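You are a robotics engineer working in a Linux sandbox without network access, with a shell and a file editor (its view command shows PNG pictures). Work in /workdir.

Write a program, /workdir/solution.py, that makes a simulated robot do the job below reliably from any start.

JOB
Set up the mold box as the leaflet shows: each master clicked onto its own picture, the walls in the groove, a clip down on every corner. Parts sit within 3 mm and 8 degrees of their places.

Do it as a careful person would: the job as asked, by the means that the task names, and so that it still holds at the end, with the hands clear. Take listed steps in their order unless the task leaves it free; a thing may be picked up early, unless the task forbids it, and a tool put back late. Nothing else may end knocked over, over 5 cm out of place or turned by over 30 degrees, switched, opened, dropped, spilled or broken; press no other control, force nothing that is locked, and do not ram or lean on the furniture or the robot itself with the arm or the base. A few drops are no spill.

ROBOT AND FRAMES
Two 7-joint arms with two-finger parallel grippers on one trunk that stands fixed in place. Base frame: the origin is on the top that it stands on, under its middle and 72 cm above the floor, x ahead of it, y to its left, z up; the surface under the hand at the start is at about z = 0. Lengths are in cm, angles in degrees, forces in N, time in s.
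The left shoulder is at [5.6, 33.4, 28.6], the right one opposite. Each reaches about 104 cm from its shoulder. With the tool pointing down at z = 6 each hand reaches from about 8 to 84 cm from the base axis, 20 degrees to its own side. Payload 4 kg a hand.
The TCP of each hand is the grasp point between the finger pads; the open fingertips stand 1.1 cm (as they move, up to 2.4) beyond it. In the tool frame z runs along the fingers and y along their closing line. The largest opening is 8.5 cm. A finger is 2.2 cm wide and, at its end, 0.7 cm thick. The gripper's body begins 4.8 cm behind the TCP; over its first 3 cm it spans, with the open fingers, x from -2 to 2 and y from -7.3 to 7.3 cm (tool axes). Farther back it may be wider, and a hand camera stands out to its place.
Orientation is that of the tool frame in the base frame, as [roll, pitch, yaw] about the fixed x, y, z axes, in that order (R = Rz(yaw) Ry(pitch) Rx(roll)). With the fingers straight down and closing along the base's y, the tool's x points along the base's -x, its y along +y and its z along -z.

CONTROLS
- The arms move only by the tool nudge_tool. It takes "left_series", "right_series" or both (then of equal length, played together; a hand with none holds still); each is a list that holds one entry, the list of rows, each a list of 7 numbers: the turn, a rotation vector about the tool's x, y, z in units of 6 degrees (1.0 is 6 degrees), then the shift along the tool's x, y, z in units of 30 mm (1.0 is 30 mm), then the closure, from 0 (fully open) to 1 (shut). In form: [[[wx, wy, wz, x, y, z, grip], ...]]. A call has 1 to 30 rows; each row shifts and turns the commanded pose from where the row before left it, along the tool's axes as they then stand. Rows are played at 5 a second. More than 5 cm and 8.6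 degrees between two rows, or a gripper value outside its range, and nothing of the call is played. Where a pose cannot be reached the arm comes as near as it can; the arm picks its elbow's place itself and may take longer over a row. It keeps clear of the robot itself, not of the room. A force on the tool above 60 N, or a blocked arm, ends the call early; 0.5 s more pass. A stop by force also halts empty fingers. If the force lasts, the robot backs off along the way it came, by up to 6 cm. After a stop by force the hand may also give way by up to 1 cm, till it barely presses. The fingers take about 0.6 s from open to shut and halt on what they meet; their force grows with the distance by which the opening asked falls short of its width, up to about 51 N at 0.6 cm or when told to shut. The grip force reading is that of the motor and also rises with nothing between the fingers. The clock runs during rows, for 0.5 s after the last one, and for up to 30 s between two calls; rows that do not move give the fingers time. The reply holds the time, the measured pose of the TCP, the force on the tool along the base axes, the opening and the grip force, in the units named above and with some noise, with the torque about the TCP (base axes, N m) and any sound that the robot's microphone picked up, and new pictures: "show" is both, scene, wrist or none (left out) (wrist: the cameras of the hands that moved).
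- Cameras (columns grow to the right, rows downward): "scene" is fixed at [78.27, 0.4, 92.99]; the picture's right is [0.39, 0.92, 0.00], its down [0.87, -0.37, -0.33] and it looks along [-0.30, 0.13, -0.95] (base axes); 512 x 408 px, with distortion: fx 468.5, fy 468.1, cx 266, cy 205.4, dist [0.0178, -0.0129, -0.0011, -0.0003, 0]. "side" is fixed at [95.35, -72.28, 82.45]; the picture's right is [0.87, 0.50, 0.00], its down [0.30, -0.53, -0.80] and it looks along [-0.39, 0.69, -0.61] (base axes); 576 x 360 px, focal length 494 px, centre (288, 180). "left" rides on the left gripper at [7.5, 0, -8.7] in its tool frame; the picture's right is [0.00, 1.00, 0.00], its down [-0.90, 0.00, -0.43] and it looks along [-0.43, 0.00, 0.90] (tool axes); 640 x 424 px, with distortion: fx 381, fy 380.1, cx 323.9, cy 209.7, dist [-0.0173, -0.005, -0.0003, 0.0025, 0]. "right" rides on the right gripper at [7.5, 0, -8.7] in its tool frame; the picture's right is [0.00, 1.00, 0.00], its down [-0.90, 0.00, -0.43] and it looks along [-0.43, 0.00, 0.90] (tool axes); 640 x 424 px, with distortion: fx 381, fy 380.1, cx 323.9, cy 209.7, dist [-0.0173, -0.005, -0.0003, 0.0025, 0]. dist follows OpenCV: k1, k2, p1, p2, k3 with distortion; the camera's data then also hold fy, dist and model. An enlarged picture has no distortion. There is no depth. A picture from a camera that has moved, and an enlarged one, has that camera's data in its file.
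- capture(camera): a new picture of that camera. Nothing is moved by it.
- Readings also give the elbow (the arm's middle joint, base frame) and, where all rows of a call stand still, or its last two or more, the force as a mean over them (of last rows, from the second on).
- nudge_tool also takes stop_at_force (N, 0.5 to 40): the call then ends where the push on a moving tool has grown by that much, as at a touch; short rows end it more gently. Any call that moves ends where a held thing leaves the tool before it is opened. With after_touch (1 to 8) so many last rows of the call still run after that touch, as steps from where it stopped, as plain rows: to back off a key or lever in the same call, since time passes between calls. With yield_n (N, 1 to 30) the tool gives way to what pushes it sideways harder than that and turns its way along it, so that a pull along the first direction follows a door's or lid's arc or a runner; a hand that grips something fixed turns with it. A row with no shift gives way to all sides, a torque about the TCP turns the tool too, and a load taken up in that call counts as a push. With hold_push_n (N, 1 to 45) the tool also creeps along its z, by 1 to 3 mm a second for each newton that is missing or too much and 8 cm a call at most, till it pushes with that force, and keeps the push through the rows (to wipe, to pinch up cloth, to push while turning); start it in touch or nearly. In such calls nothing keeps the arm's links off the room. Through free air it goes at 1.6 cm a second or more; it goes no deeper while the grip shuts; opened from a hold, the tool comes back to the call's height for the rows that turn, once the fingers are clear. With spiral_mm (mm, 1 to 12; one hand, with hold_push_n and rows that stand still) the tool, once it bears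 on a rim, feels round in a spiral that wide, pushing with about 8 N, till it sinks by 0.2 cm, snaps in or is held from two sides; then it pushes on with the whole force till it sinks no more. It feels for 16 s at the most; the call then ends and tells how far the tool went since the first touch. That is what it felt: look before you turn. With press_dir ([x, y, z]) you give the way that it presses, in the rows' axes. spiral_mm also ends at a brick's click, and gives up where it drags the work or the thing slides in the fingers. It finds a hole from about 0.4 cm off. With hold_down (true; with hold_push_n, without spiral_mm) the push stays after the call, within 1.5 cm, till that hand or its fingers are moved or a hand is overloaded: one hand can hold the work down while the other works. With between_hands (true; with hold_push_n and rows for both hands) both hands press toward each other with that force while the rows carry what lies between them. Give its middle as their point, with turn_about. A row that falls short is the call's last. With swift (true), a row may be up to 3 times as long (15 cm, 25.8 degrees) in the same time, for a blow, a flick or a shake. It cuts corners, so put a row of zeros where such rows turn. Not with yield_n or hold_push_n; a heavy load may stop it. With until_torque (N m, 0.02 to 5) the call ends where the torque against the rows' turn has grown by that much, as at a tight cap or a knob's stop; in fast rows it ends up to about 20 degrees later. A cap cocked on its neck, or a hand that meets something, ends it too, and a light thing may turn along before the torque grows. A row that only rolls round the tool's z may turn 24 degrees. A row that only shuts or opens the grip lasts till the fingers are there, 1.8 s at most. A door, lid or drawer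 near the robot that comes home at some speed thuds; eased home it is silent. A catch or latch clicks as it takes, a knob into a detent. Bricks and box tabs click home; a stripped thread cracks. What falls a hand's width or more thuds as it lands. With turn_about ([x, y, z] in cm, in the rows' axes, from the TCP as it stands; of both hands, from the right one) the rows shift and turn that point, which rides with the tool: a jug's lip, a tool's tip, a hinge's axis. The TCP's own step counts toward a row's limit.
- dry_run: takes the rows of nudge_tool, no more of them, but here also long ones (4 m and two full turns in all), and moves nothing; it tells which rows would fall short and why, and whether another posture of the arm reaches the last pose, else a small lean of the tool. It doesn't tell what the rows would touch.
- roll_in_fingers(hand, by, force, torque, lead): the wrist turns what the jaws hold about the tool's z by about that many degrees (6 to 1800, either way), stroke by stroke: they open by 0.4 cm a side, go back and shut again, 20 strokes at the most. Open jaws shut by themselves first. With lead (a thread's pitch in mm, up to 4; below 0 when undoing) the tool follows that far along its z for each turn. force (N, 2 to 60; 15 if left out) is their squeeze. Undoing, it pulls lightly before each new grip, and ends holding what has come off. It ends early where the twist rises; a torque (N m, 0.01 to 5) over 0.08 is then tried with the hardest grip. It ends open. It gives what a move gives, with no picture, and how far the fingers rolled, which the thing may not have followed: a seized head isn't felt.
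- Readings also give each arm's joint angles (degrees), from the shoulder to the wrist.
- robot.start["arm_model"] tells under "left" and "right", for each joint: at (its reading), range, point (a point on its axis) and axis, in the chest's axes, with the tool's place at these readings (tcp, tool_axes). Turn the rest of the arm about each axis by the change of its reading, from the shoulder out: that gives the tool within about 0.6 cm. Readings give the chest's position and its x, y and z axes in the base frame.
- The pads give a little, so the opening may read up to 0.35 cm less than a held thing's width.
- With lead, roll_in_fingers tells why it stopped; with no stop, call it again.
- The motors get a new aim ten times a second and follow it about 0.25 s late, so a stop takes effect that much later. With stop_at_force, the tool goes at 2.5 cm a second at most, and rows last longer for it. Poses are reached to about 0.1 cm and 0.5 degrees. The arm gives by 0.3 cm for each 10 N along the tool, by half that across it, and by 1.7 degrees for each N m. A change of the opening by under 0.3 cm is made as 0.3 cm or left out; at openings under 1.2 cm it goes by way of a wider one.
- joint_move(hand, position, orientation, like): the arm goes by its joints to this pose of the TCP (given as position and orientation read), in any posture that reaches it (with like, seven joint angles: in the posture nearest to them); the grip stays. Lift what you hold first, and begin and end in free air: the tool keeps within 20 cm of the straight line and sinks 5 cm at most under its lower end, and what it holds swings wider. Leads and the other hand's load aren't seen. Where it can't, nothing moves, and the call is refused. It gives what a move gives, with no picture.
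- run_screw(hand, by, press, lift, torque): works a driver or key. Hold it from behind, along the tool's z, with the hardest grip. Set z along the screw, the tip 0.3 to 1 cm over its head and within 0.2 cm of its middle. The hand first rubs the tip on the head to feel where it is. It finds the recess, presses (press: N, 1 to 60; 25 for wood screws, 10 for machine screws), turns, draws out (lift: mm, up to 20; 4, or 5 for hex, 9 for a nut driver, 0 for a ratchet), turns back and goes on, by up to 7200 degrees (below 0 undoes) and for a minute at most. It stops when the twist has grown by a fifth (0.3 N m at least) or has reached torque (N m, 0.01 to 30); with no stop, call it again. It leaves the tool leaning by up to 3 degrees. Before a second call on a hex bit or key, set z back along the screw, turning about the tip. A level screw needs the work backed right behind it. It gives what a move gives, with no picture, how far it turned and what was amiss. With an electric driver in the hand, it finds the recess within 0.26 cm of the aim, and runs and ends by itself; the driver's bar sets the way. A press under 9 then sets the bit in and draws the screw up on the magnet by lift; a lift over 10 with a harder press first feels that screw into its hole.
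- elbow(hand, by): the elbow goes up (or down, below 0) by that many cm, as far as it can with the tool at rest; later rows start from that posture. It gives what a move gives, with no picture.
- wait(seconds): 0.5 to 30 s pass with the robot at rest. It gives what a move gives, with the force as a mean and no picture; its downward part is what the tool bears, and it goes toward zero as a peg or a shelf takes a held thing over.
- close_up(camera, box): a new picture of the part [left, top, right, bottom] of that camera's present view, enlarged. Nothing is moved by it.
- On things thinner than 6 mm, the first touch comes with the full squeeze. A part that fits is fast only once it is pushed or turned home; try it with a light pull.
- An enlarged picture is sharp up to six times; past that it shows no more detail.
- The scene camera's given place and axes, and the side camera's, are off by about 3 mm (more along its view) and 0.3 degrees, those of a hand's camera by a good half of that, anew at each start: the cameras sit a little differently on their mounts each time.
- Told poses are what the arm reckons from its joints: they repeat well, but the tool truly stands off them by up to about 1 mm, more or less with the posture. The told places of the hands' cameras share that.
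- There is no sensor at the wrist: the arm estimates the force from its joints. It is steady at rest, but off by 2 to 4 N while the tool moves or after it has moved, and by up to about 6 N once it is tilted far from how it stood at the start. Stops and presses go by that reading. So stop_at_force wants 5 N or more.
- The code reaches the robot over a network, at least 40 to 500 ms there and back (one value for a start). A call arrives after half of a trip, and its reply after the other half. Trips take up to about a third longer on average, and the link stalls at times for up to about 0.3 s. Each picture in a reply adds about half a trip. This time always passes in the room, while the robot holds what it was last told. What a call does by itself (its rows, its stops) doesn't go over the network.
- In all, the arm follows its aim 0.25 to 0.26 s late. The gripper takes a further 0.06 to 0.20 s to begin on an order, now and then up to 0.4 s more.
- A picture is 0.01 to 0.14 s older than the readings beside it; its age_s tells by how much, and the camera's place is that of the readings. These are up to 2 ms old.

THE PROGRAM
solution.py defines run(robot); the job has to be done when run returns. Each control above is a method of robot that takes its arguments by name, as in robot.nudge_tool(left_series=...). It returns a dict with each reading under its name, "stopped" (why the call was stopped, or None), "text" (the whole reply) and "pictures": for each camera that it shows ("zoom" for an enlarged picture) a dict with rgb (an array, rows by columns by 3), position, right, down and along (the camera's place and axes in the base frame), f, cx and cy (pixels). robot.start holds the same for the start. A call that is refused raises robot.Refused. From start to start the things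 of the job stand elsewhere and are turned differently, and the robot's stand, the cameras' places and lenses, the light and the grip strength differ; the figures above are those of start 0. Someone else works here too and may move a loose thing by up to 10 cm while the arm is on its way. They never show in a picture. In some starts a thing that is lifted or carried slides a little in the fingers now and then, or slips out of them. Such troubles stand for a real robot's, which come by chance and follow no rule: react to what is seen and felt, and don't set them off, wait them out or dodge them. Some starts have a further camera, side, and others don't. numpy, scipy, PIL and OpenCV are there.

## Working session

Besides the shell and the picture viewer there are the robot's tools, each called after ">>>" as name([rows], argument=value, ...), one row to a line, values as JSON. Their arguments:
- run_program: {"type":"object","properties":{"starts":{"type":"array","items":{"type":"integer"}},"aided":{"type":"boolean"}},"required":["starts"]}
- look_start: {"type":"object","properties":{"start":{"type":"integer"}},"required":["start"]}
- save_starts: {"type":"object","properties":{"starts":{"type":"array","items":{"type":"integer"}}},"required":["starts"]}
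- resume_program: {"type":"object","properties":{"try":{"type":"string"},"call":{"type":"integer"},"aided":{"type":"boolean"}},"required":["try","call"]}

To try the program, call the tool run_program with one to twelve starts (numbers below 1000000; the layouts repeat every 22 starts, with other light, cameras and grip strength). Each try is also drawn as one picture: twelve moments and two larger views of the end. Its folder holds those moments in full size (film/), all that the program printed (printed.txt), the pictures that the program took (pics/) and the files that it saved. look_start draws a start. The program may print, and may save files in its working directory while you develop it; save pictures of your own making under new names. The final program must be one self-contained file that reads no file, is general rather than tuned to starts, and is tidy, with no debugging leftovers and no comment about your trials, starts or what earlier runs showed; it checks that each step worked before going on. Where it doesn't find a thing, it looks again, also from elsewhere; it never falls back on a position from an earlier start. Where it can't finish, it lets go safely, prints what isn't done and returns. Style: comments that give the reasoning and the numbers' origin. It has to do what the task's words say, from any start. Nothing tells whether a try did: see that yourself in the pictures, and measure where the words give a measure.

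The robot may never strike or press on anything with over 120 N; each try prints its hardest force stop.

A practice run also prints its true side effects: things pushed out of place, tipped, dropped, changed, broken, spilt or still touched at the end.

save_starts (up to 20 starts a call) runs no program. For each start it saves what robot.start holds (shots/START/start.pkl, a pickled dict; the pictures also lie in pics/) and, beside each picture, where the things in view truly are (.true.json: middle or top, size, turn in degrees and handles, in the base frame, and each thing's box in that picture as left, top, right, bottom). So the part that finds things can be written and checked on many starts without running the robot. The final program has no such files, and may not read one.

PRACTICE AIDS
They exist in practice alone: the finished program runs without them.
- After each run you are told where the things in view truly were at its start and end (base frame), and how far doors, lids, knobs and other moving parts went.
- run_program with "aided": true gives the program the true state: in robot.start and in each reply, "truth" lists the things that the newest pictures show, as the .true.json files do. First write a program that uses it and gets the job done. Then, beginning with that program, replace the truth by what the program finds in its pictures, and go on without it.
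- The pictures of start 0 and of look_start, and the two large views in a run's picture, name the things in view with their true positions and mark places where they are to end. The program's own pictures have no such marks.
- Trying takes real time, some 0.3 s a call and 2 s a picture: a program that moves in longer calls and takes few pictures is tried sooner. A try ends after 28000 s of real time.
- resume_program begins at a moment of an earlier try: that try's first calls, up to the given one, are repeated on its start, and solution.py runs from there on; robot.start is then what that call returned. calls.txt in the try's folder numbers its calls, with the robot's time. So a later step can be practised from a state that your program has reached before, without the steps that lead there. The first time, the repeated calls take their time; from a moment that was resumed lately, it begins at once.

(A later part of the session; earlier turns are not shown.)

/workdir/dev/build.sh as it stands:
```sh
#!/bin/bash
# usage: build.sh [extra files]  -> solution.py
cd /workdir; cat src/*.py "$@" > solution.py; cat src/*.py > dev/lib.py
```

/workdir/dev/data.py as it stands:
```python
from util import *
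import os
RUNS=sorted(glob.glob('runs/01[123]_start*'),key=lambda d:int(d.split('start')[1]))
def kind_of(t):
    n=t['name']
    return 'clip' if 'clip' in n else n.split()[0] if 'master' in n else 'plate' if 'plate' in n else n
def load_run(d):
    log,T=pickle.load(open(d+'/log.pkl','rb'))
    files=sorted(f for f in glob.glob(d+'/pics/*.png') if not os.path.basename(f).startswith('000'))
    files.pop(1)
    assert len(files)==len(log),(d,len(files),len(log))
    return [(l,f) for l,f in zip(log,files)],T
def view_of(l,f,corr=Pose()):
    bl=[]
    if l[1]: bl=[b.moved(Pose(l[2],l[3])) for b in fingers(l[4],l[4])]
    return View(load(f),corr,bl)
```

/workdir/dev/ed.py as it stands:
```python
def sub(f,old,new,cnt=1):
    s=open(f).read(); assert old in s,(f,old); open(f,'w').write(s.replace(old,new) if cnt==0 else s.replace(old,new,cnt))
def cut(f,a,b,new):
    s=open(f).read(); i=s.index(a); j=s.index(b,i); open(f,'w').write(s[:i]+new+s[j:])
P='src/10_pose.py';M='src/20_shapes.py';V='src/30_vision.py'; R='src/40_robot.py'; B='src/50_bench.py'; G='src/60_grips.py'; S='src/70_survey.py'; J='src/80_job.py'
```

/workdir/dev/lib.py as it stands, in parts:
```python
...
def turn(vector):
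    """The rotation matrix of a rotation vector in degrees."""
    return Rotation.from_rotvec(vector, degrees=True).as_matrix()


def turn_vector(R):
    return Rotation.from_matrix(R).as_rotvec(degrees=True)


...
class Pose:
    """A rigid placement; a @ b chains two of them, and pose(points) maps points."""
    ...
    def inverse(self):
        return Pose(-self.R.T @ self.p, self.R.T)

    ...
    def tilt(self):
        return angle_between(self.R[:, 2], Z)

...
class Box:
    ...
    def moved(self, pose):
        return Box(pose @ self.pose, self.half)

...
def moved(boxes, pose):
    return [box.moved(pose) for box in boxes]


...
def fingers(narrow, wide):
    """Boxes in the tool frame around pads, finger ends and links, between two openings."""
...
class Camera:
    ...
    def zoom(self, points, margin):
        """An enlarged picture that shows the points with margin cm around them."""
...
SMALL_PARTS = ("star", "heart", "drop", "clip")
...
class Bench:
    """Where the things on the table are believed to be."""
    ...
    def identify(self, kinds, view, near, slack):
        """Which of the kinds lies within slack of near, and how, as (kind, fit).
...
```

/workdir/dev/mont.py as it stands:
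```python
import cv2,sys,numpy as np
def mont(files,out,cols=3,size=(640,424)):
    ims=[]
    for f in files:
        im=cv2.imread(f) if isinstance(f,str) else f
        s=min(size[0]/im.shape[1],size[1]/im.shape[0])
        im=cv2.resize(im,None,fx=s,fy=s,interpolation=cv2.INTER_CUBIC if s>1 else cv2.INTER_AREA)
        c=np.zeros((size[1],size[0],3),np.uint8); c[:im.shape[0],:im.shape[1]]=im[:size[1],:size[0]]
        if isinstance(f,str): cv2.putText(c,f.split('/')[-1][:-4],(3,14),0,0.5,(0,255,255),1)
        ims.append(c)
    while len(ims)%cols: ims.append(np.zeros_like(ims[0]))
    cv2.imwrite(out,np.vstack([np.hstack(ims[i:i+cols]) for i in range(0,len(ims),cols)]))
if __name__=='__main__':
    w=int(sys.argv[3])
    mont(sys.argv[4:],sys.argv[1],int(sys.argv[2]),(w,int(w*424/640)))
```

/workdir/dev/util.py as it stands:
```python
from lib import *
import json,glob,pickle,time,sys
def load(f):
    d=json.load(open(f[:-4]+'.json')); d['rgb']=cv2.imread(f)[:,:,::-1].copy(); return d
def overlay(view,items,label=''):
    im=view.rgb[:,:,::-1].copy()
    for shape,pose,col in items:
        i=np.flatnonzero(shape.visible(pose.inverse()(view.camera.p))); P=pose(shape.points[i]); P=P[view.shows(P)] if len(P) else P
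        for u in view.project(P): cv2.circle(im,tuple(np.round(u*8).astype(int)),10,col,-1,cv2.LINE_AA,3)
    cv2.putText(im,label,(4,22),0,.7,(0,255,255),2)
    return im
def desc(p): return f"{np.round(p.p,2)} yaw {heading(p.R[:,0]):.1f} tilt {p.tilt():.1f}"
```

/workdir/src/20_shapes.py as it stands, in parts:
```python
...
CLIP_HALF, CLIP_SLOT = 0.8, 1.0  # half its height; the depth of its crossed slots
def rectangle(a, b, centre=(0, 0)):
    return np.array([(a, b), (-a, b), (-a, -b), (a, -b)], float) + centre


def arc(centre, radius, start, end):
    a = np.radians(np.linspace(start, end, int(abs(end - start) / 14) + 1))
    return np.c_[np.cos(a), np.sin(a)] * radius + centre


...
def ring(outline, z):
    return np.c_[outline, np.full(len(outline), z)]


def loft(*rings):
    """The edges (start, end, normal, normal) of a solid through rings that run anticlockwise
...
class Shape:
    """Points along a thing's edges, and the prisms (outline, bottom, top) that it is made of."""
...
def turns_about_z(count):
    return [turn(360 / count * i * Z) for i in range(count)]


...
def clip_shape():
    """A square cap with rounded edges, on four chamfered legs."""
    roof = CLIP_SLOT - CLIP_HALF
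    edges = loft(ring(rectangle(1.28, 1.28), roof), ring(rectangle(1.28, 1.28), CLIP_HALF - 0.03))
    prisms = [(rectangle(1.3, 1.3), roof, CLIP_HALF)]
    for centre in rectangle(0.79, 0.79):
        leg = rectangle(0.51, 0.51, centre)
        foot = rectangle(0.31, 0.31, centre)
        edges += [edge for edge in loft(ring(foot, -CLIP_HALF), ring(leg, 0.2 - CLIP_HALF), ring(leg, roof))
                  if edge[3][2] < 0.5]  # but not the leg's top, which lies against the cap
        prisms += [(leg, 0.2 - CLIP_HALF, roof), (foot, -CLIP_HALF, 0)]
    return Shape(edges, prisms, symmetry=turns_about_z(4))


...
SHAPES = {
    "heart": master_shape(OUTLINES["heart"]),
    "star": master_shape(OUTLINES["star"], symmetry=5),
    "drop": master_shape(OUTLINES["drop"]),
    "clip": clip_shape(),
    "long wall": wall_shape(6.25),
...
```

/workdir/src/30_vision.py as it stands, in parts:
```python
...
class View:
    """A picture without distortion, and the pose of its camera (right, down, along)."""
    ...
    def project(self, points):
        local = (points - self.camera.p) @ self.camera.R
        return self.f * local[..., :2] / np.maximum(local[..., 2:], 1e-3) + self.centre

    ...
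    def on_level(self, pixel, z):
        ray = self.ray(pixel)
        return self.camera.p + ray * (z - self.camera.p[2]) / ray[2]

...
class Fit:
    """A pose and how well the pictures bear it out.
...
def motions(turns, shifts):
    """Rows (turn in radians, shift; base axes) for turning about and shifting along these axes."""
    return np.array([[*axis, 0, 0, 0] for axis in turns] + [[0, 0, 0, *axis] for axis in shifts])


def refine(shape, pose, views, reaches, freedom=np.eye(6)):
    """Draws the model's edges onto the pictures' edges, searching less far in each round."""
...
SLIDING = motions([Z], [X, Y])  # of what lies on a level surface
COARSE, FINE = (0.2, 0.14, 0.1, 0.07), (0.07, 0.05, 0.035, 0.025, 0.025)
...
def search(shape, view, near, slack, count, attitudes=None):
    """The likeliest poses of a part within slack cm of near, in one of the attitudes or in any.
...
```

```bash
cd /workdir; cat > dev/odd.py <<'EOF'
import sys,re
def nums(s): return [float(x) for x in re.findall(r'-?\d+\.?\d*',s)]
for d in sys.argv[1:]:
    print('==',d); presses=[]; low=[]
    for l in open('runs/%s/log.txt'%d):
        l=l.rstrip(); w=l.split(); k=w[2]; show=False
        P=[nums(x) for x in re.findall(r'<([^>]*)>',l)]
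        if k in('SETBACK','spiral','dragged','taken','rested','out'): show=True
        elif k=='>' : show='snap' not in l and 'stop_at_force' not in l
        elif k=='plate':
            q=max(nums(l[l.index('['):l.index(']')])); show=q<0.8 or (max(map(abs,P[0][:2]))>0.35 and w[3] not in('scene','side') and int(w[0][1:])>25)
        elif k=='sight':
            show='None' in l or nums(l[l.index('(('):])[0]<(0.6 if 'wall' in l else 0.74) or max(map(abs,P[1][:3]))>0.5
        elif k=='near': show=float(w[3])<0.68 or max(map(abs,P[1][:3]))>0.2
        elif k=='load': show=float(w[3])<0.66 or max(map(abs,P[0][:3]))>0.3 or max(map(abs,P[0][3:]))>6
        elif k=='lowered':
            h=nums(l[l.index('lowered'):])[0]; low.append(h); show=h>(0.5 if 'clip' in l else 0.2)
        elif k=='sits': show=nums(l[l.index('sits'):])[0]<0.5 or max(map(abs,P[0][:2]))>0.25
        elif k=='teal': show=nums(l[l.index('teal'):])[0]<0.6
        elif k=='press': presses.append(round(nums(l[l.rindex('['):])[2]))
        elif k=='socket': v=sorted(nums(l[l.index('['):l.index(']')])); show=v[-1]-v[-2]<0.2
        elif k=='offer': show=float(w[3])<0.65
        elif k=='plan': show=float(re.search(r' (\d+\.\d+) grip',l).group(1))>0.9
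        elif k=='spot': show='TRUE' in l and nums(l[l.index(', ('):])[0]>0.5 and sum((a-b)**2 for a,b in zip(P[0][:3],nums(l[l.index('TRUE'):])[:3]))>0.4
        if show: print(l[:190])
    print('press',presses,'low',low)
EOF
python dev/odd.py 019_start5 019_start7 018_start2
```

```text
== 019_start5
#34 53s spot scene [49.8 10.   2. ] (star, (0.53), 20, <50.23 10.46 2.95|-177.8 28.2 0.0>, TRUE [66.7, 20.7, 0.6] y138.0 t0) [o013]
#35 53s spot scene [31.7 34.7  2. ] (drop, (0.55), 13, <32.60 34.07 1.36|89.6 -19.5 -130.8>, TRUE [41.4, 2.8, 1.6] y24.0 t0) [o014]
#36 53s spot scene [50.3 13.8  2. ] (drop, (0.52), 15, <50.22 14.08 2.95|-128.4 126.2 0.0>, TRUE [41.4, 2.8, 1.6] y24.0 t0) [o015]
#41 53s spot scene [50.8 -9.5  2. ] (heart, (0.68), 9, <50.84 -10.47 2.06|29.0 -79.7 -32.3>, TRUE [65.7, -17.3, 1.2] y-176.0 t30) [o020]
#93 165s plan heart right 2.76 grip <1.24 -0.08 2.15|-0.0 -150.0 -0.0> 2.85 twists 191 280 leans 2 25
#106 186s rested heart <-0.04 -0.05 0.04|0.0 0.2 0.1> TRUE [60.1, -7.7, 1.7] y150.0 t4
#267 405s plate left [(0.73), (0.73)] 55 <0.04 0.02 0.00|0.0 0.0 0.0> [o074]
#279 424s plate left [(0.64), (0.64)] 50 <0.00 -0.03 0.00|0.0 0.0 0.0> [o076]
#279 424s SETBACK the plate isnt where it was [(1.48, ), (0.0, )]
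#283 433s plate scene [(0.76), (0.76)] 57 <0.17 0.05 0.00|0.0 0.0 0.0> [o077]
#286 436s sits left long wall 0.51 22 <0.01 0.32 0.00|0.0 0.0 -0.1> TRUE [54.2, 10.0, 4.0] y90.0 t0 [o079]
#287 436s teal [ 0.57 14.13]
#304 454s load 0.87 <-0.22 -0.02 0.38|1.5 -2.8 1.0> 2.6 TRUE [53.6, 32.2, 1.8] y-120.0 t0 <53.45 32.21 1.53|3.2 0.3 59.3> [o089]
#306 458s   > nudge_tool {} [stopped in row 6 (left hand): the held thing left the tool; the commanded pose is now the ]
#306 458s SETBACK the clip slipped out of the fingers [(0.0, stopped in row 6 (left hand): the held thing left the tool; the comman), (0.0, )]
#309 464s plate scene [(0.76), (0.76)] 67 <0.19 -0.04 0.00|0.0 0.0 -0.1> [o090]
#312 468s sits left long wall 0.53 23 <-0.00 0.33 0.00|0.0 0.0 -0.1> TRUE [54.2, 10.0, 4.0] y90.0 t0 [o092]
#313 468s teal [ 0.56 14.24]
#318 473s sight scene clip ((0.52), 1, <54.65 33.25 2.36|18.7 -28.9 -86.8>, <1.49 -0.30 0.47|2.0 -41.7 -144.7>) TRUE [51.0, 26.5, 1.8] y-106.0 t0 [o097]
#332 490s load 0.87 <-0.23 -0.01 0.39|0.4 -2.8 0.3> 2.6 TRUE [51.1, 26.5, 1.8] y-106.0 t0 <50.90 26.54 1.51|2.7 1.4 74.2> [o103]
#363 530s load 0.9 <-0.28 -0.00 0.35|-0.5 -3.1 -0.1> 2.6 TRUE [53.4, 21.7, 1.8] y-125.0 t0 <53.46 21.80 1.49|3.1 -0.8 -35.3> [o110]
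#425 613s plan clip left 3.61 grip <0.00 2.22 0.60|80.2 -80.2 61.5> 2.6 twists 192 36 leans 15 55
#433 624s load 0.87 <-0.10 -0.02 0.31|0.9 3.0 0.2> 2.6 TRUE [66.9, 34.4, 1.3] y-74.0 t90 <66.80 34.28 1.09|60.0 77.7 82.6> [o124]
#437 637s rested clip <-0.18 -0.00 0.06|0.1 0.1 0.4> TRUE [60.0, 25.5, 2.2] y180.0 t23
#448 650s load 0.92 <-0.24 -0.04 0.31|0.3 -3.4 0.1> 2.6 TRUE [60.0, 25.4, 1.8] y179.0 t0 <59.99 25.47 1.53|3.3 -0.2 -1.1> [o128]
#470 681s sits left long wall 0.47 21 <0.05 0.32 0.00|0.0 0.0 -0.1> TRUE [54.2, 10.0, 4.0] y90.0 t0 [o134]
#471 681s teal [ 0.47 14.11]
#473 681s sits left short wall 0.49 13 <0.05 -0.01 0.00|0.0 0.0 0.2> TRUE [50.0, 16.0, 4.0] y-180.0 t0 [o137]
press [35, 29, 30, 14, 19, 16, 18] low [-0.0, 0.05, 0.04, 0.0, -0.02, -0.03, 0.01, 0.29, 0.31, 0.27, 0.17]
== 019_start7
#39 58s plan star right 1.39 grip <-0.14 0.05 2.13|145.6 105.8 0.0> 2.86 twists 83 63 leans 0 0
#69 132s lowered star 0.21 [-0.8 -1.2  5.8] [ 0.02  0.01 -0.05] <0.04 -0.05 0.00|-0.1 0.1 -0.2>
#111 185s plate right [(0.27), (0.97)] 88 <0.01 -0.43 0.00|0.0 0.0 1.5> [o032]
#170 271s   > nudge_tool {} [stopped in row 5 (left hand): the held thing left the tool; the commanded pose is now the ]
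#170 271s SETBACK the long wall slipped out of the fingers [(0.0, stopped in row 5 (left hand): the held thing left the tool; the comman), (0.0, )]
#175 277s sight scene long wall ((0.59), (0.8), <50.43 -9.01 3.40|0.0 0.0 89.8>, <-0.00 0.01 -0.00|-0.0 0.0 -0.1>) TRUE [50.5, -9.0, 3.4] y90.0 t0 [o046]
#264 399s plate left [(0.77), (0.77)] 66 <0.00 -0.04 0.00|0.0 0.0 -0.0> [o072]
#288 435s plate left [(0.74), (0.74)] 47 <-0.02 -0.00 0.00|0.0 0.0 0.0> [o079]
#289 435s sits left short wall 0.84 14 <0.26 -0.01 0.00|0.0 0.0 0.2> TRUE [50.2, 16.0, 4.0] y-178.0 t0 [o080]
#291 441s plan clip right 0.92 grip <0.00 0.00 2.30|127.3 -127.3 0.0> 2.6 twists 51 229 leans 0 0
#304 460s load 0.89 <0.00 -0.02 0.38|-0.9 -0.8 -0.5> 2.6 TRUE [45.9, 16.2, 9.1] y93.0 t2 <45.87 15.92 8.89|1.8 -1.2 -177.6> [o085]
#319 481s plan clip right 1.14 grip <0.00 0.00 2.30|0.0 180.0 0.0> 2.6 twists 98 221 leans 0 0
#354 534s plan clip left 1.34 grip <0.00 0.00 2.30|180.0 -0.0 0.0> 2.6 twists 100 123 leans 0 0
#403 602s rested clip <0.07 -0.01 -0.05|0.1 0.0 0.2> TRUE [60.0, 24.8, 1.9] y2.0 t5
#439 644s teal [ 0.59 13.3 ]
#441 644s teal [0.47 9.06]
press [30, 24, 28, 14, 16, 14, 15] low [0.21, 0.16, 0.04, 0.02, 0.02, 0.01, 0.0, 0.18, 0.25, 0.34, 0.16]
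== 018_start2
#8 17s plate left [(0.3), (0.58), (0.51)] 158 <0.28 -0.57 0.00|0.0 0.0 -0.5> [o002]
#16 36s plate right [(0.5), (0.47), (0.45)] 158 <0.00 -0.06 0.00|0.0 0.0 0.3> [o003]
#38 52s spot scene [50.1  0.3  2. ] (star, (0.52), 19, <50.32 -0.18 2.95|-177.8 27.9 0.0>, TRUE [37.9, -12.5, 1.6] y-101.0 t0) [o017]
#45 84s near 0.06 <37.65 -12.57 1.56|-0.0 -0.0 -29.0> <0.00 0.00 0.01|0.0 0.0 0.0> [o020]
#45 84s SETBACK the star has moved [(4.72, ), (8.52, )]
#56 93s sight scene star ((0.41), 1, <38.45 -12.65 2.56|131.5 39.4 88.2>, <0.74 0.32 1.01|127.5 77.2 99.3>) TRUE [41.4, -7.6, 1.6] y-104.0 t0 [o028]
#79 124s load 0.97 <0.06 -0.00 -0.47|0.2 -0.4 0.2> 2.83 TRUE [52.2, 0.5, 16.0] y-1.0 t90 <52.08 0.44 16.06|-89.1 11.9 11.4> [o037]
#91 157s rested star <0.04 -0.01 -0.16|0.0 -0.2 0.1> TRUE [54.0, 14.9, 1.7] y150.0 t1
#163 249s plan drop right 0.97 grip <0.16 0.06 -2.15|-23.5 0.0 178.5> 3.07 twists 185 185 leans 15 15
#189 290s taken 2.16 2.1546093726877573 <-0.03 -0.00 2.18|121.6 132.7 0.0> [ 2.9 -0.9  0.7]
#197 312s rested drop <-0.07 -0.04 -0.02|-0.1 0.3 -0.1> TRUE [58.1, 15.1, 1.6] y120.0 t1
#273 414s   > nudge_tool {} [stopped in row 6 (right hand): the held thing left the tool; the commanded pose is now the]
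#273 414s SETBACK the long wall slipped out of the fingers [(0.0, ), (0.0, stopped in row 6 (right hand): the held thing left the tool; the comma)]
#361 542s plate left [(0.66), (0.66)] 47 <-0.03 0.02 0.00|0.0 0.0 -0.2> [o108]
#464 678s plan clip right 0.92 grip <0.00 -0.98 2.12|-119.3 119.3 15.7> 2.6 twists 105 214 leans 15 15
#477 702s rested clip <-0.03 -0.05 -0.08|0.0 0.1 -0.1> TRUE [37.9, -6.0, 1.8] y90.0 t1
#519 760s sits left long wall 0.48 21 <0.00 0.34 0.00|0.0 0.0 0.1> TRUE [54.2, 0.1, 4.0] y90.0 t0 [o145]
press [26, 27, 27, 18, 17, 15, 17] low [0.17, -0.07, 0.07, -0.03, -0.03, -0.0, -0.0, 0.17, 0.24, 0.29, 0.25]
```

```bash
cd /workdir; dev/m 3 600 019_start5:76,79,134,89,88,137
```

```text
(no output)
```

View /workdir/view/a.png

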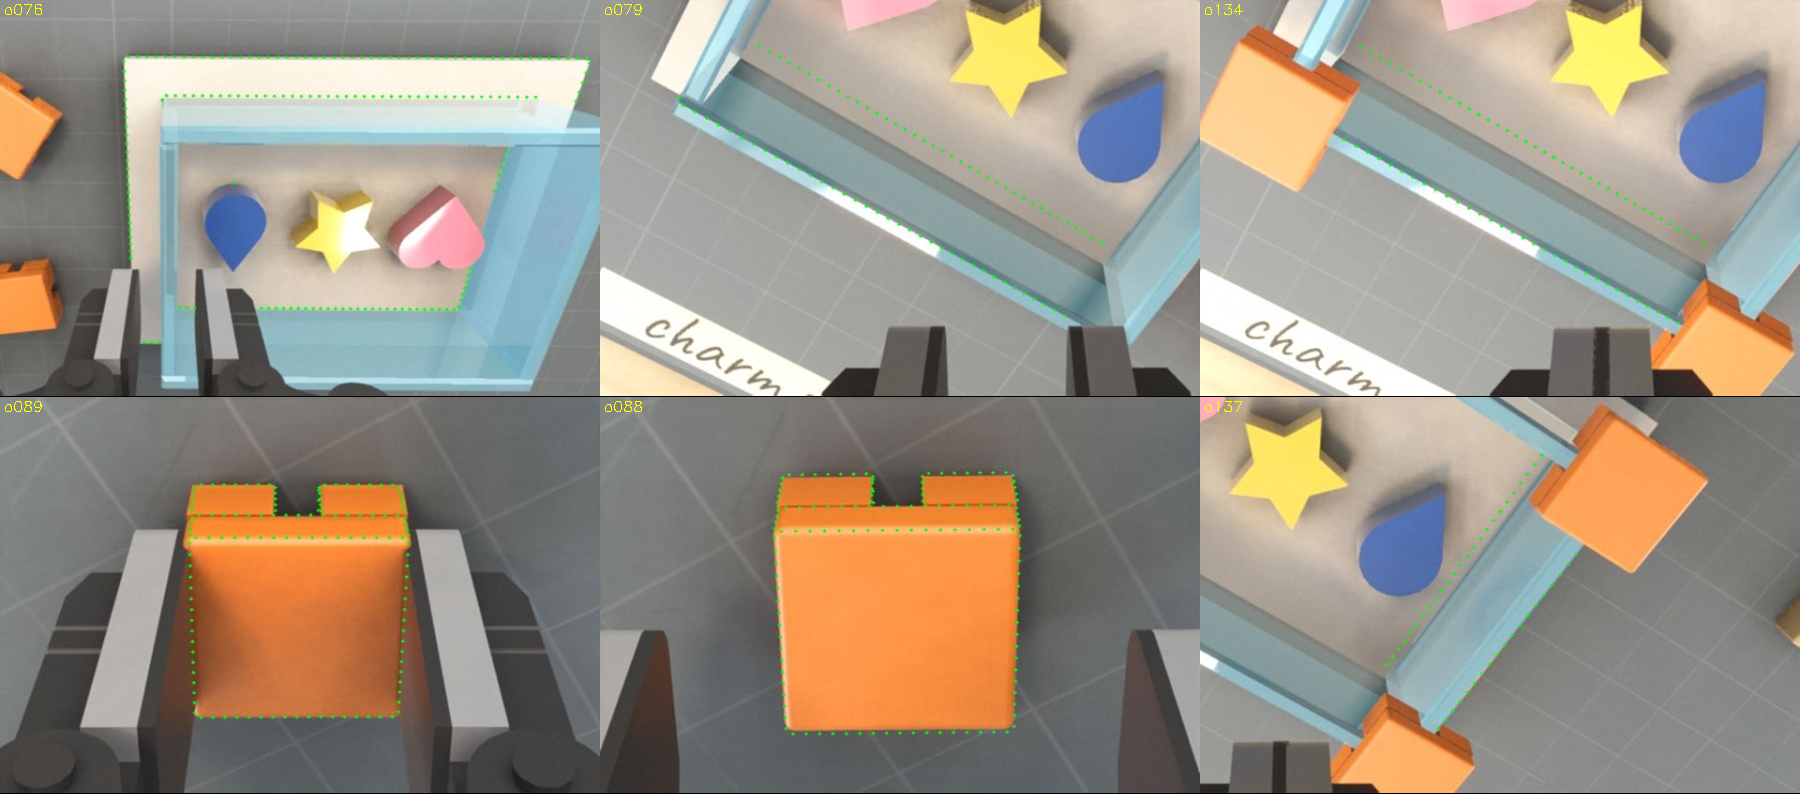

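```bash
cd /workdir; python - <<'EOF'
import json,glob,numpy as np,cv2
L=[]
for f in sorted(glob.glob('runs/019_start5/pics/*zoom.json')):
    j=json.load(open(f)); p=np.array(j['position'])
    if p[2]<17 and int(f.split('/')[-1][:3])>340 and j['f']>1000: print(f[-13:-5],np.round(p,1),round(j['f']),end=' | ')
EOF
grep -E "clip|near|load0" runs/019_start5/log.txt | sed -n '/#29[0-9]/,$p' | grep -E "near|load0|sight left" | cut -c1-150
```

```text
344_zoom [60.2 28.4 12.9] 1135 | 368_zoom [58.3 24.4 14.8] 1394 | 372_zoom [58.3 24.4 12.9] 1127 | 396_zoom [49.  15.6 14.9] 1405 | 405_zoom [48.9 15.5 12.9] 1135 | 435_zoom [47.1 14.6 14.8] 1393 | 444_zoom [47.2 14.4 12.8] 1134 | 473_zoom [78.1 37.6 16.5] 1432 | 475_zoom [76.6 37.  12. ] 1419 | 478_zoom [76.7 37.  10.1] 1151 | 490_zoom [59.9 17.8 14.8] 1393 | 493_zoom [59.8 17.8 12.8] 1127 | #298 448s sight left clip ((0.9), 1, <53.60 32.12 1.80|0.0 0.0 60.0>, <-0.11 -0.12 0.00|0.0 0.0 -0.2>) TRUE [53.6, 32.2, 1.8] y-120.0 t0 [o087]
#300 450s near 0.83 <53.65 32.10 1.89|0.0 0.0 60.3> <0.01 -0.04 0.09|-0.0 0.0 0.2> [o088]
#304 454s load0 0.8 0.87 
#326 484s sight left clip ((0.88), 1, <51.08 26.39 1.80|-0.0 0.0 74.5>, <-0.11 -0.09 -0.00|0.0 0.0 0.0>) TRUE [51.0, 26.5, 1.8] y-106.0 t0 [o101]
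#328 485s near 0.83 <51.13 26.38 1.91|-0.0 0.0 74.5> <-0.00 -0.05 0.11|0.0 -0.0 -0.1> [o102]
#332 490s load0 0.75 0.87 
#336 495s load0 0.87 0.87 
#353 519s sight left clip ((0.87), 1, <53.36 21.56 1.80|0.0 -0.0 -35.4>, <0.13 -0.18 -0.00|0.0 -0.0 0.1>) TRUE [53.4, 21.7, 1.8] y-125.0 t0 [o108]
#355 521s near 0.87 <53.35 21.55 1.84|0.0 -0.0 -35.4> <-0.00 -0.02 0.04|-0.0 -0.0 -0.0> [o109]
#363 530s load0 0.8 0.9 
#367 538s load0 0.86 0.87 
#390 569s sight left clip ((0.86), 1, <46.19 21.98 1.80|0.0 -0.0 7.7>, <-0.03 -0.21 -0.00|0.0 -0.0 -0.2>) TRUE [46.2, 22.1, 1.8] y-172.0 t0 [o115]
#392 570s near 0.88 <46.19 21.95 1.86|0.0 -0.0 7.8> <-0.00 -0.03 0.06|0.0 0.0 0.1> [o116]
#401 581s load0 0.79 0.84 
#405 587s load0 0.73 0.86 
#428 619s sight left clip ((0.88), 1, <66.91 34.26 1.30|61.0 80.8 80.8>, <-0.09 0.00 -0.00|0.0 0.0 0.0>) TRUE [66.9, 34.3, 1.3] y-74.0 t90 [o122]
#430 621s near 0.84 <67.01 34.29 1.36|61.1 80.7 80.7> <0.00 0.06 0.10|0.0 -0.2 0.0> [o123]
#433 624s load0 0.7 0.87 
#436 633s load0 0.86 0.9 
#443 645s sight left clip ((0.89), 1, <60.00 25.25 1.80|-0.0 0.0 -0.9>, <-0.00 -0.02 -0.00|0.0 0.0 -1.0>) TRUE [60.0, 25.4, 1.8] y179.0 t0 [o126]
#445 647s near 0.9 <59.99 25.22 1.87|-0.0 0.0 -0.9> <-0.01 -0.03 0.07|-0.0 0.0 0.0> [o127]
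#448 650s load0 0.83 0.92 
#452 656s load0 0.89 0.89 
```

```bash
cd /workdir; python - <<'EOF'
import cv2,numpy as np
ims=[cv2.imread('runs/019_start5/pics/%s_zoom.png'%n) for n in ('475','478','490','493')]
ims=[cv2.resize(x[40:400,150:490],None,fx=1.4,fy=1.4,interpolation=cv2.INTER_CUBIC) for x in ims]
cv2.imwrite('view/a.png',np.hstack(ims))
EOF
```

```text
(no output)
```

View /workdir/view/a.png

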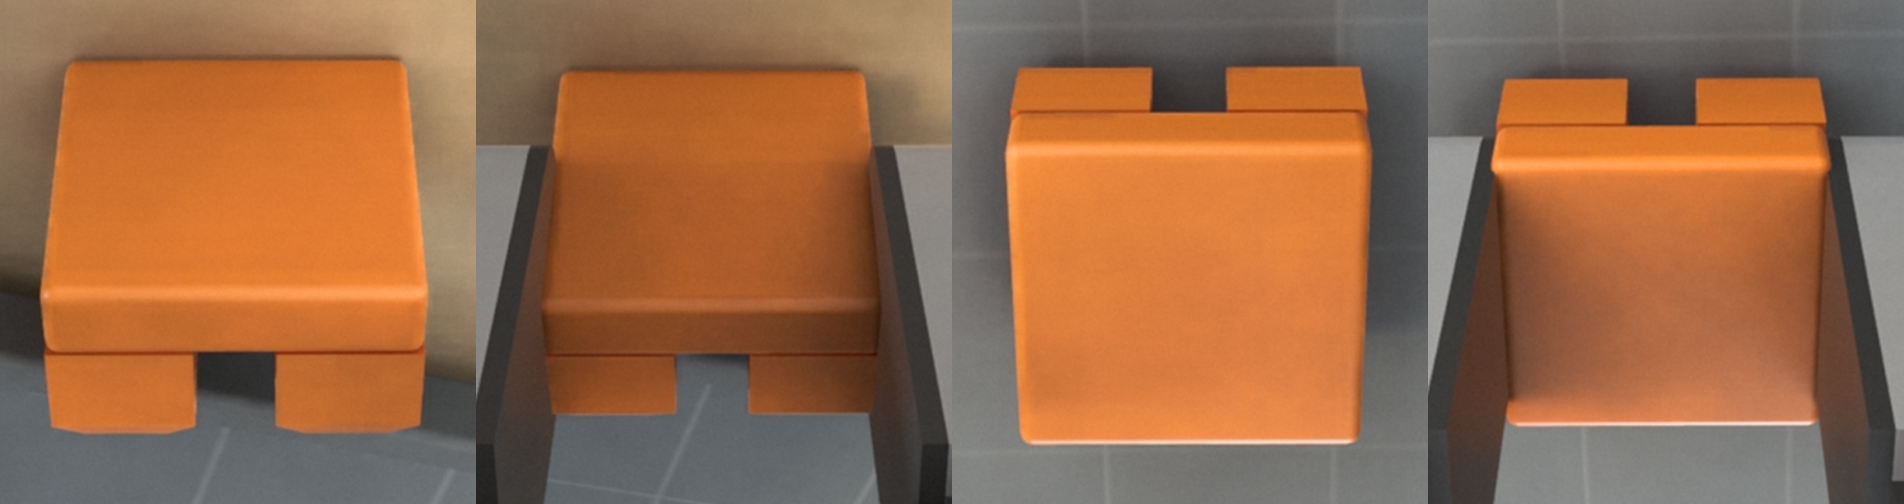

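```bash
cd /workdir; grep -n "def load" -A8 dev/util.py; cat > dev/c1.py <<'EOF'
from util import *
import re,lib
def nums(s): return [float(x) for x in re.findall(r'-?\d+\.?\d*',s)]
def P_(v): return Pose(v[:3],turn(v[3:]))
MOUNT=Pose((7.5,0,-8.7),np.array([[0,1,0],[-.9,0,-.43],[-.43,0,.9]]).T/np.array([1,.99745,.99745]))
def cases():
    for d in ['runs/017_start8','runs/018_start2','runs/019_start5','runs/019_start7']:
        lines=open(d+'/log.txt').read().split('\n')
        cal=[P_(nums(re.search('<([^>]*)>',l).group(1))) for l in lines if ' calibrated ' in l][-2:]
        files=sorted(glob.glob(d+'/pics/*zoom.json')); J=[json.load(open(f)) for f in files]
        for i,l in enumerate(lines):
            if re.search('sight (left|right) clip',l) and ' near ' in lines[i+1]:
                corr=cal['right' in l]; pose=P_(nums(re.search('<([^>]*)>',l).group(1)))
                if pose.tilt()>3: continue
                for k in range(len(J)-2):
                    z=[J[k+m]['position'][2]-pose.p[2] for m in range(3)]
                    if abs(z[0]-17.5)<.5 and abs(z[1]-13)<.4 and abs(z[2]-11)<.4 and np.linalg.norm(np.array(J[k+2]['position'][:2])-pose.p[:2])<8:
                        v=[View(load(f[:-4]+'png'),corr) for f in files[k:k+3]]
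                        if np.linalg.norm(v[2].project(pose.p)-(320,211))<60: yield d,pose,v; break
C=list(cases()); print(len(C))
def clip2(r,foot=.31,slot=.28,low=0.0):
    roof=CLIP_SLOT-CLIP_HALF
    def rounded(h,rr): return np.vstack([arc(c,max(rr,1e-3),90*i,90*i+90)[::2] for i,c in enumerate(rectangle(1.3-r,1.3-r))])
    rings=[ring(rounded(0,r-low),roof)]+[ring(rounded(0,r*np.cos(a)),CLIP_HALF-r+r*np.sin(a)) for a in np.radians([0,22.5,45,67.5,89])]
    edges=[e for e in loft(*rings) if np.linalg.norm(e[1]-e[0])>.2]
    prisms=[(rectangle(1.28,1.28),roof,CLIP_HALF-.03)]
    h=(1.3-slot)/2
    for centre in rectangle(slot+h,slot+h):
        leg=rectangle(h,h,centre); ft=rectangle(foot,foot,centre)
        edges+=[e for e in loft(ring(ft,-CLIP_HALF),ring(leg,.2-CLIP_HALF),ring(leg,roof)) if e[3][2]<.5]
        prisms+=[(leg,.2-CLIP_HALF,roof),(ft,-CLIP_HALF,0)]
    return Shape(edges,prisms,symmetry=turns_about_z(4))
def test(name,shape,sink):
    R=[]
    for d,pose,v in C:
        tool=v[2].told@MOUNT.inverse()
        for x,o in zip(v,(4.5,4.5,2.6)):
            x.blockers=moved(fingers(o-(sink if o<3 else 0),o),x.told@MOUNT.inverse())
        p=refine(shape,pose,v[:2],COARSE[2:]+FINE,motions([Z],[X,Y,Z]))
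        a=refine(shape,p,v[2:],COARSE[2:]+FINE,SLIDING); b=refine(shape,a,v[2:],COARSE[2:]+FINE)
        e=lambda q:(q.p-p.p)@tool.R
        R.append([Fit(shape,p,v[:2]).quality,p.p[2]-pose.p[2],Fit(shape,a,v[2:]).quality,e(a)[0],Fit(shape,b,v[2:]).quality,e(b)[0],e(b)[2],turn_vector(b.R@p.R.T)@tool.R[:,1]])
    R=np.array(R); print(name,'q2,dz,qa,xa,qb,xb,zb,pitch',np.round(R.mean(0),2),np.round(R.std(0),2))
if __name__=='__main__':
    test('old',SHAPES['clip'],0); test('old sink',SHAPES['clip'],.25)
    for r in (.06,.1,.14): test('r%g'%r,clip2(r),.25)
EOF
export OMP_NUM_THREADS=1 OPENBLAS_NUM_THREADS=1; PYTHONPATH=dev:$PYTHONPATH python dev/c1.py
```

```text
3:def load(f):
4-    d=json.load(open(f[:-4]+'.json')); d['rgb']=cv2.imread(f)[:,:,::-1].copy(); return d
5-def overlay(view,items,label=''):
6-    im=view.rgb[:,:,::-1].copy()
7-    for shape,pose,col in items:
8-        i=np.flatnonzero(shape.visible(pose.inverse()(view.camera.p))); P=pose(shape.points[i]); P=P[view.shows(P)] if len(P) else P
9-        for u in view.project(P): cv2.circle(im,tuple(np.round(u*8).astype(int)),10,col,-1,cv2.LINE_AA,3)
10-    cv2.putText(im,label,(4,22),0,.7,(0,255,255),2)
11-    return im
17
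old q2,dz,qa,xa,qb,xb,zb,pitch [ 0.87  0.03  0.81  0.    0.88 -0.17  0.23 -1.85] [0.02 0.08 0.06 0.02 0.02 0.08 0.11 1.45]
old sink q2,dz,qa,xa,qb,xb,zb,pitch [ 0.87  0.03  0.83  0.01  0.91 -0.17  0.22 -1.83] [0.02 0.08 0.04 0.02 0.02 0.11 0.14 1.93]
r0.06 q2,dz,qa,xa,qb,xb,zb,pitch [ 0.91 -0.12  0.89 -0.02  0.91 -0.11  0.12 -0.98] [0.02 0.04 0.02 0.03 0.02 0.06 0.08 1.23]
r0.1 q2,dz,qa,xa,qb,xb,zb,pitch [ 0.91 -0.07  0.89 -0.01  0.92 -0.1   0.11 -0.91] [0.02 0.05 0.02 0.02 0.02 0.05 0.06 1.07]
r0.14 q2,dz,qa,xa,qb,xb,zb,pitch [ 0.92 -0.04  0.91 -0.01  0.92 -0.07  0.08 -0.47] [0.02 0.04 0.03 0.03 0.03 0.04 0.06 0.66]
```

```bash
cd /workdir; cat > dev/c2.py <<'EOF'
from c1 import *
def clip3(r,corner):
    roof=CLIP_SLOT-CLIP_HALF
    cap=[ring(rectangle(*[1.3-r+r*np.cos(a)]*2),CLIP_HALF-r+r*np.sin(a)) for a in np.radians([0,22,45,68,90])]
    edges=[e for e in loft(ring(rectangle(1.3,1.3),roof),*cap) if corner or abs(e[0][2]-e[1][2])<1e-6]
    prisms=[(rectangle(1.28,1.28),roof,CLIP_HALF-.03)]
    for centre in rectangle(.79,.79):
        leg=rectangle(.51,.51,centre); ft=rectangle(.31,.31,centre)
        edges+=[e for e in loft(ring(ft,-CLIP_HALF),ring(leg,.2-CLIP_HALF),ring(leg,roof)) if e[3][2]<.5]
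        prisms+=[(leg,.2-CLIP_HALF,roof),(ft,-CLIP_HALF,0)]
    return Shape(edges,prisms,symmetry=turns_about_z(4))
if __name__=='__main__':
    for r in (.17,.2): test('r%g'%r,clip2(r),.25)
    for r in (.12,.15,.18):
        for c in (0,1): test('sq r%g %d'%(r,c),clip3(r,c),.25)
EOF
export OMP_NUM_THREADS=1 OPENBLAS_NUM_THREADS=1; PYTHONPATH=dev:$PYTHONPATH python dev/c2.py; ls dev; head -30 dev/t8.py
```

```text
17
r0.17 q2,dz,qa,xa,qb,xb,zb,pitch [ 0.93 -0.01  0.91 -0.01  0.92 -0.04  0.04 -0.29] [0.02 0.03 0.02 0.02 0.03 0.03 0.03 0.24]
r0.2 q2,dz,qa,xa,qb,xb,zb,pitch [ 0.93  0.04  0.92  0.    0.92 -0.03  0.04 -0.42] [0.02 0.03 0.02 0.02 0.02 0.03 0.03 0.24]
sq r0.12 0 q2,dz,qa,xa,qb,xb,zb,pitch [ 0.93 -0.07  0.93 -0.01  0.94 -0.07  0.08 -0.52] [0.02 0.04 0.03 0.03 0.02 0.05 0.06 0.81]
sq r0.12 1 q2,dz,qa,xa,qb,xb,zb,pitch [ 0.93 -0.07  0.93 -0.02  0.94 -0.07  0.07 -0.32] [0.02 0.04 0.03 0.03 0.02 0.04 0.06 0.68]
sq r0.15 0 q2,dz,qa,xa,qb,xb,zb,pitch [ 0.94 -0.04  0.94 -0.01  0.95 -0.05  0.06 -0.34] [0.02 0.03 0.03 0.02 0.02 0.04 0.05 0.56]
sq r0.15 1 q2,dz,qa,xa,qb,xb,zb,pitch [ 0.93 -0.04  0.94 -0.01  0.95 -0.05  0.05 -0.3 ] [0.02 0.03 0.02 0.02 0.02 0.04 0.05 0.56]
sq r0.18 0 q2,dz,qa,xa,qb,xb,zb,pitch [ 0.94  0.    0.95 -0.01  0.95 -0.03  0.04 -0.36] [0.02 0.03 0.02 0.02 0.02 0.03 0.03 0.45]
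sq r0.18 1 q2,dz,qa,xa,qb,xb,zb,pitch [ 0.93  0.    0.95 -0.01  0.95 -0.03  0.04 -0.29] [0.02 0.03 0.02 0.02 0.02 0.03 0.03 0.23]
build.sh
c1.py
c2.py
cal7.pkl
data.py
debug.py
e1.py
e2.py
e3.py
e4.py
e5.py
e6.py
ed.py
lib.py
looks.pkl
m
meas.py
meas2.py
meas3.py
mont.py
odd.py
p1.py
summ.py
summ2.py
t1.py
t10.py
t2.py
t3.py
t4.py
t5.py
t6.py
t7.py
t8.py
t9.py
util.py
x_lib.py
from t4 import *
rng=np.random.default_rng(0)
sel=RUNS[int(sys.argv[1])::2]
ims=[]
for d in sel:
    B,corr,L,T=bench_of(d); out=[]; t0=time.time()
    for l,f in L:
        if l[0][0]!='scene' or kind_of(l[0][1]) not in KIT: continue
        t=l[0][1]; k=kind_of(t); v=view_of(l,f,corr); wall=k in WALLS
        near=v.on_level(v.project(np.array(t['centre'])),3.4 if wall else 2.0)+np.append(rng.uniform(-1,1,2)*(1.5 if wall else .6),0)
        fits={n:B.locate(SHAPES[n],[v],search(SHAPES[n],v,near,3 if wall else 1.2,6)) for n in (WALLS if wall else SMALL_PARTS)}
        r=sorted([(f.merit,n) for n,f in fits.items() if f],reverse=True)
        if not r: out.append(f'{k[:2]}:NONE'); continue
        b=fits[r[0][1]]; e=np.linalg.norm(b.pose.p-t['centre']); dt=abs(b.pose.tilt()-t['tilt'])
        bad=r[0][1]!=k or e>.5 or dt>12
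        out.append(f"{k[:2]}{b.quality:.2f}/{fits[r[1][1]].quality if len(r)>1 else 0:.2f}"+(f'[BAD {r[0][1]} e{e:.1f} t{b.pose.tilt():.0f}/{t["tilt"]}]' if bad else ''))
        if bad: ims.append(overlay(v,[(SHAPES[r[0][1]],b.pose,(0,255,0))],d[-2:]))
    print(d[-2:],' '.join(out),f'{time.time()-t0:.0f}s',flush=True)
mont(ims,f'view/{"ab"[int(sys.argv[1])]}.png',6,(300,260))
```

```bash
cd /workdir; cat > dev/t11.py <<'EOF'
from data import *
from mont import mont
import collections
rng=np.random.default_rng(0)
res=collections.defaultdict(list); ims=[]
for d in RUNS[int(sys.argv[1])::2]:
    L,T=load_run(d); B=Bench(); corr,B.plate,B.board,B.leaflet=[Pose(*x) for x in pickle.load(open(d+'/bench.pkl','rb'))]
    for l,f in L:
        if not isinstance(l[0],tuple) or not isinstance(l[0][1],dict): continue
        cam,t=l[0][0],l[0][1]; k=kind_of(t)
        if k!='clip' or cam!='scene': continue
        v=view_of(l,f,corr)
        near=v.on_level(v.project(np.array(t['centre'])),2.0)+np.append(rng.uniform(-1,1,2)*.6,0)
        kk,fit=B.identify(SMALL_PARTS,v,near,1.4)
        e=np.linalg.norm(fit.pose.p-t['centre']); dt=abs(fit.pose.tilt()-t['tilt']); ok=kk==k and e<.5 and dt<12
        res[k].append((ok,fit.quality,e))
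        if not ok or fit.quality<.75: print(d,kk,round(fit.quality,2),round(e,2),round(fit.pose.tilt()),t['tilt']); ims.append(overlay(v,[(SHAPES[kk],fit.pose,(0,255,0))],d[-2:]))
for k,r in res.items():
    r=np.array(r); print(k,len(r),'ok',r[:,0].mean(),'q',np.round(np.percentile(r[:,1],[0,10,50]),2),'e',np.round(np.percentile(r[:,2],[50,90,100]),2))
if ims: mont(ims,'view/%s.png'%'ab'[int(sys.argv[1])],6,(300,260))
EOF
cat > /tmp/both.sh <<'EOF'
cd /workdir; export OMP_NUM_THREADS=1 OPENBLAS_NUM_THREADS=1 PYTHONPATH=dev:$PYTHONPATH
f=$1; shift; python dev/$f.py 0 "$@" > /tmp/a.txt 2>&1 & python dev/$f.py 1 "$@" > /tmp/b.txt 2>&1; wait; cat /tmp/a.txt /tmp/b.txt
EOF
chmod +x /tmp/both.sh; cp /tmp/both.sh dev/both; dev/both t11
cat > /tmp/e.py <<'EOF'
from ed import *
sub(M,'''    roof = CLIP_SLOT - CLIP_HALF
    edges = loft(ring(rectangle(1.28, 1.28), roof), ring(rectangle(1.28, 1.28), CLIP_HALF - 0.03))
    prisms = [(rectangle(1.3, 1.3), roof, CLIP_HALF)]
''','''    roof = CLIP_SLOT - CLIP_HALF
    profile = [(1.3, roof), *arc((1.12, CLIP_HALF - 0.18), 0.18, 0, 90)]
    edges = loft(*[ring(rectangle(half, half), z) for half, z in profile])
    prisms = [(rectangle(1.26, 1.26), roof, CLIP_HALF - 0.05)]
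''')
EOF
PYTHONPATH=dev python /tmp/e.py; dev/build.sh dev/debug.py; dev/both t11
```

```text
runs/012_start42 clip 0.73 0.01 0 0
runs/013_start54 clip 0.6 0.59 116 90
runs/013_start58 clip 0.55 0.75 124 90
clip 48 ok 0.9583333333333334 q [0.55 0.79 0.84] e [0.06 0.19 0.75]
runs/012_start43 clip 0.72 0.14 0 0
runs/012_start49 clip 0.73 0.13 90 90
runs/013_start57 clip 0.78 0.37 13 0
runs/013_start57 clip 0.74 0.2 90 90
runs/013_start61 clip 0.62 0.48 110 90
clip 44 ok 0.9545454545454546 q [0.62 0.76 0.83] e [0.07 0.2  0.48]
runs/011_start40 heart 0.71 0.85 65 36
runs/012_start42 clip 0.7 0.67 48 0
runs/012_start44 heart 0.69 1.36 86 0
runs/012_start46 clip 0.75 0.15 0 0
runs/013_start52 heart 0.63 1.03 86 0
runs/013_start52 clip 0.75 0.74 50 0
runs/013_start54 clip 0.6 0.55 116 90
runs/013_start54 clip 0.67 0.66 46 0
runs/013_start56 clip 0.95 0.25 13 0
runs/013_start65 clip 0.74 0.18 90 90
clip 48 ok 0.8333333333333334 q [0.6  0.71 0.86] e [0.09 0.67 1.36]
runs/011_start41 clip 0.75 0.47 98 90
runs/011_start41 drop 0.76 0.56 105 39
runs/012_start43 clip 0.78 0.83 52 0
runs/012_start43 clip 0.71 0.74 47 0
runs/012_start47 clip 0.86 0.28 15 0
runs/012_start47 heart 0.64 1.3 87 0
runs/012_start49 clip 0.74 0.12 90 90
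runs/012_start51 clip 0.87 0.18 48 33
runs/013_start53 clip 0.95 0.24 13 0
runs/013_start53 clip 0.92 0.27 13 0
runs/013_start55 clip 0.72 0.62 53 0
runs/013_start57 clip 0.49 0.17 180 0
runs/013_start57 clip 0.73 0.24 90 90
runs/013_start59 clip 0.72 0.67 50 0
runs/013_start61 clip 0.61 0.48 110 90
clip 44 ok 0.7272727272727273 q [0.49 0.72 0.83] e [0.11 0.6  1.3 ]
```

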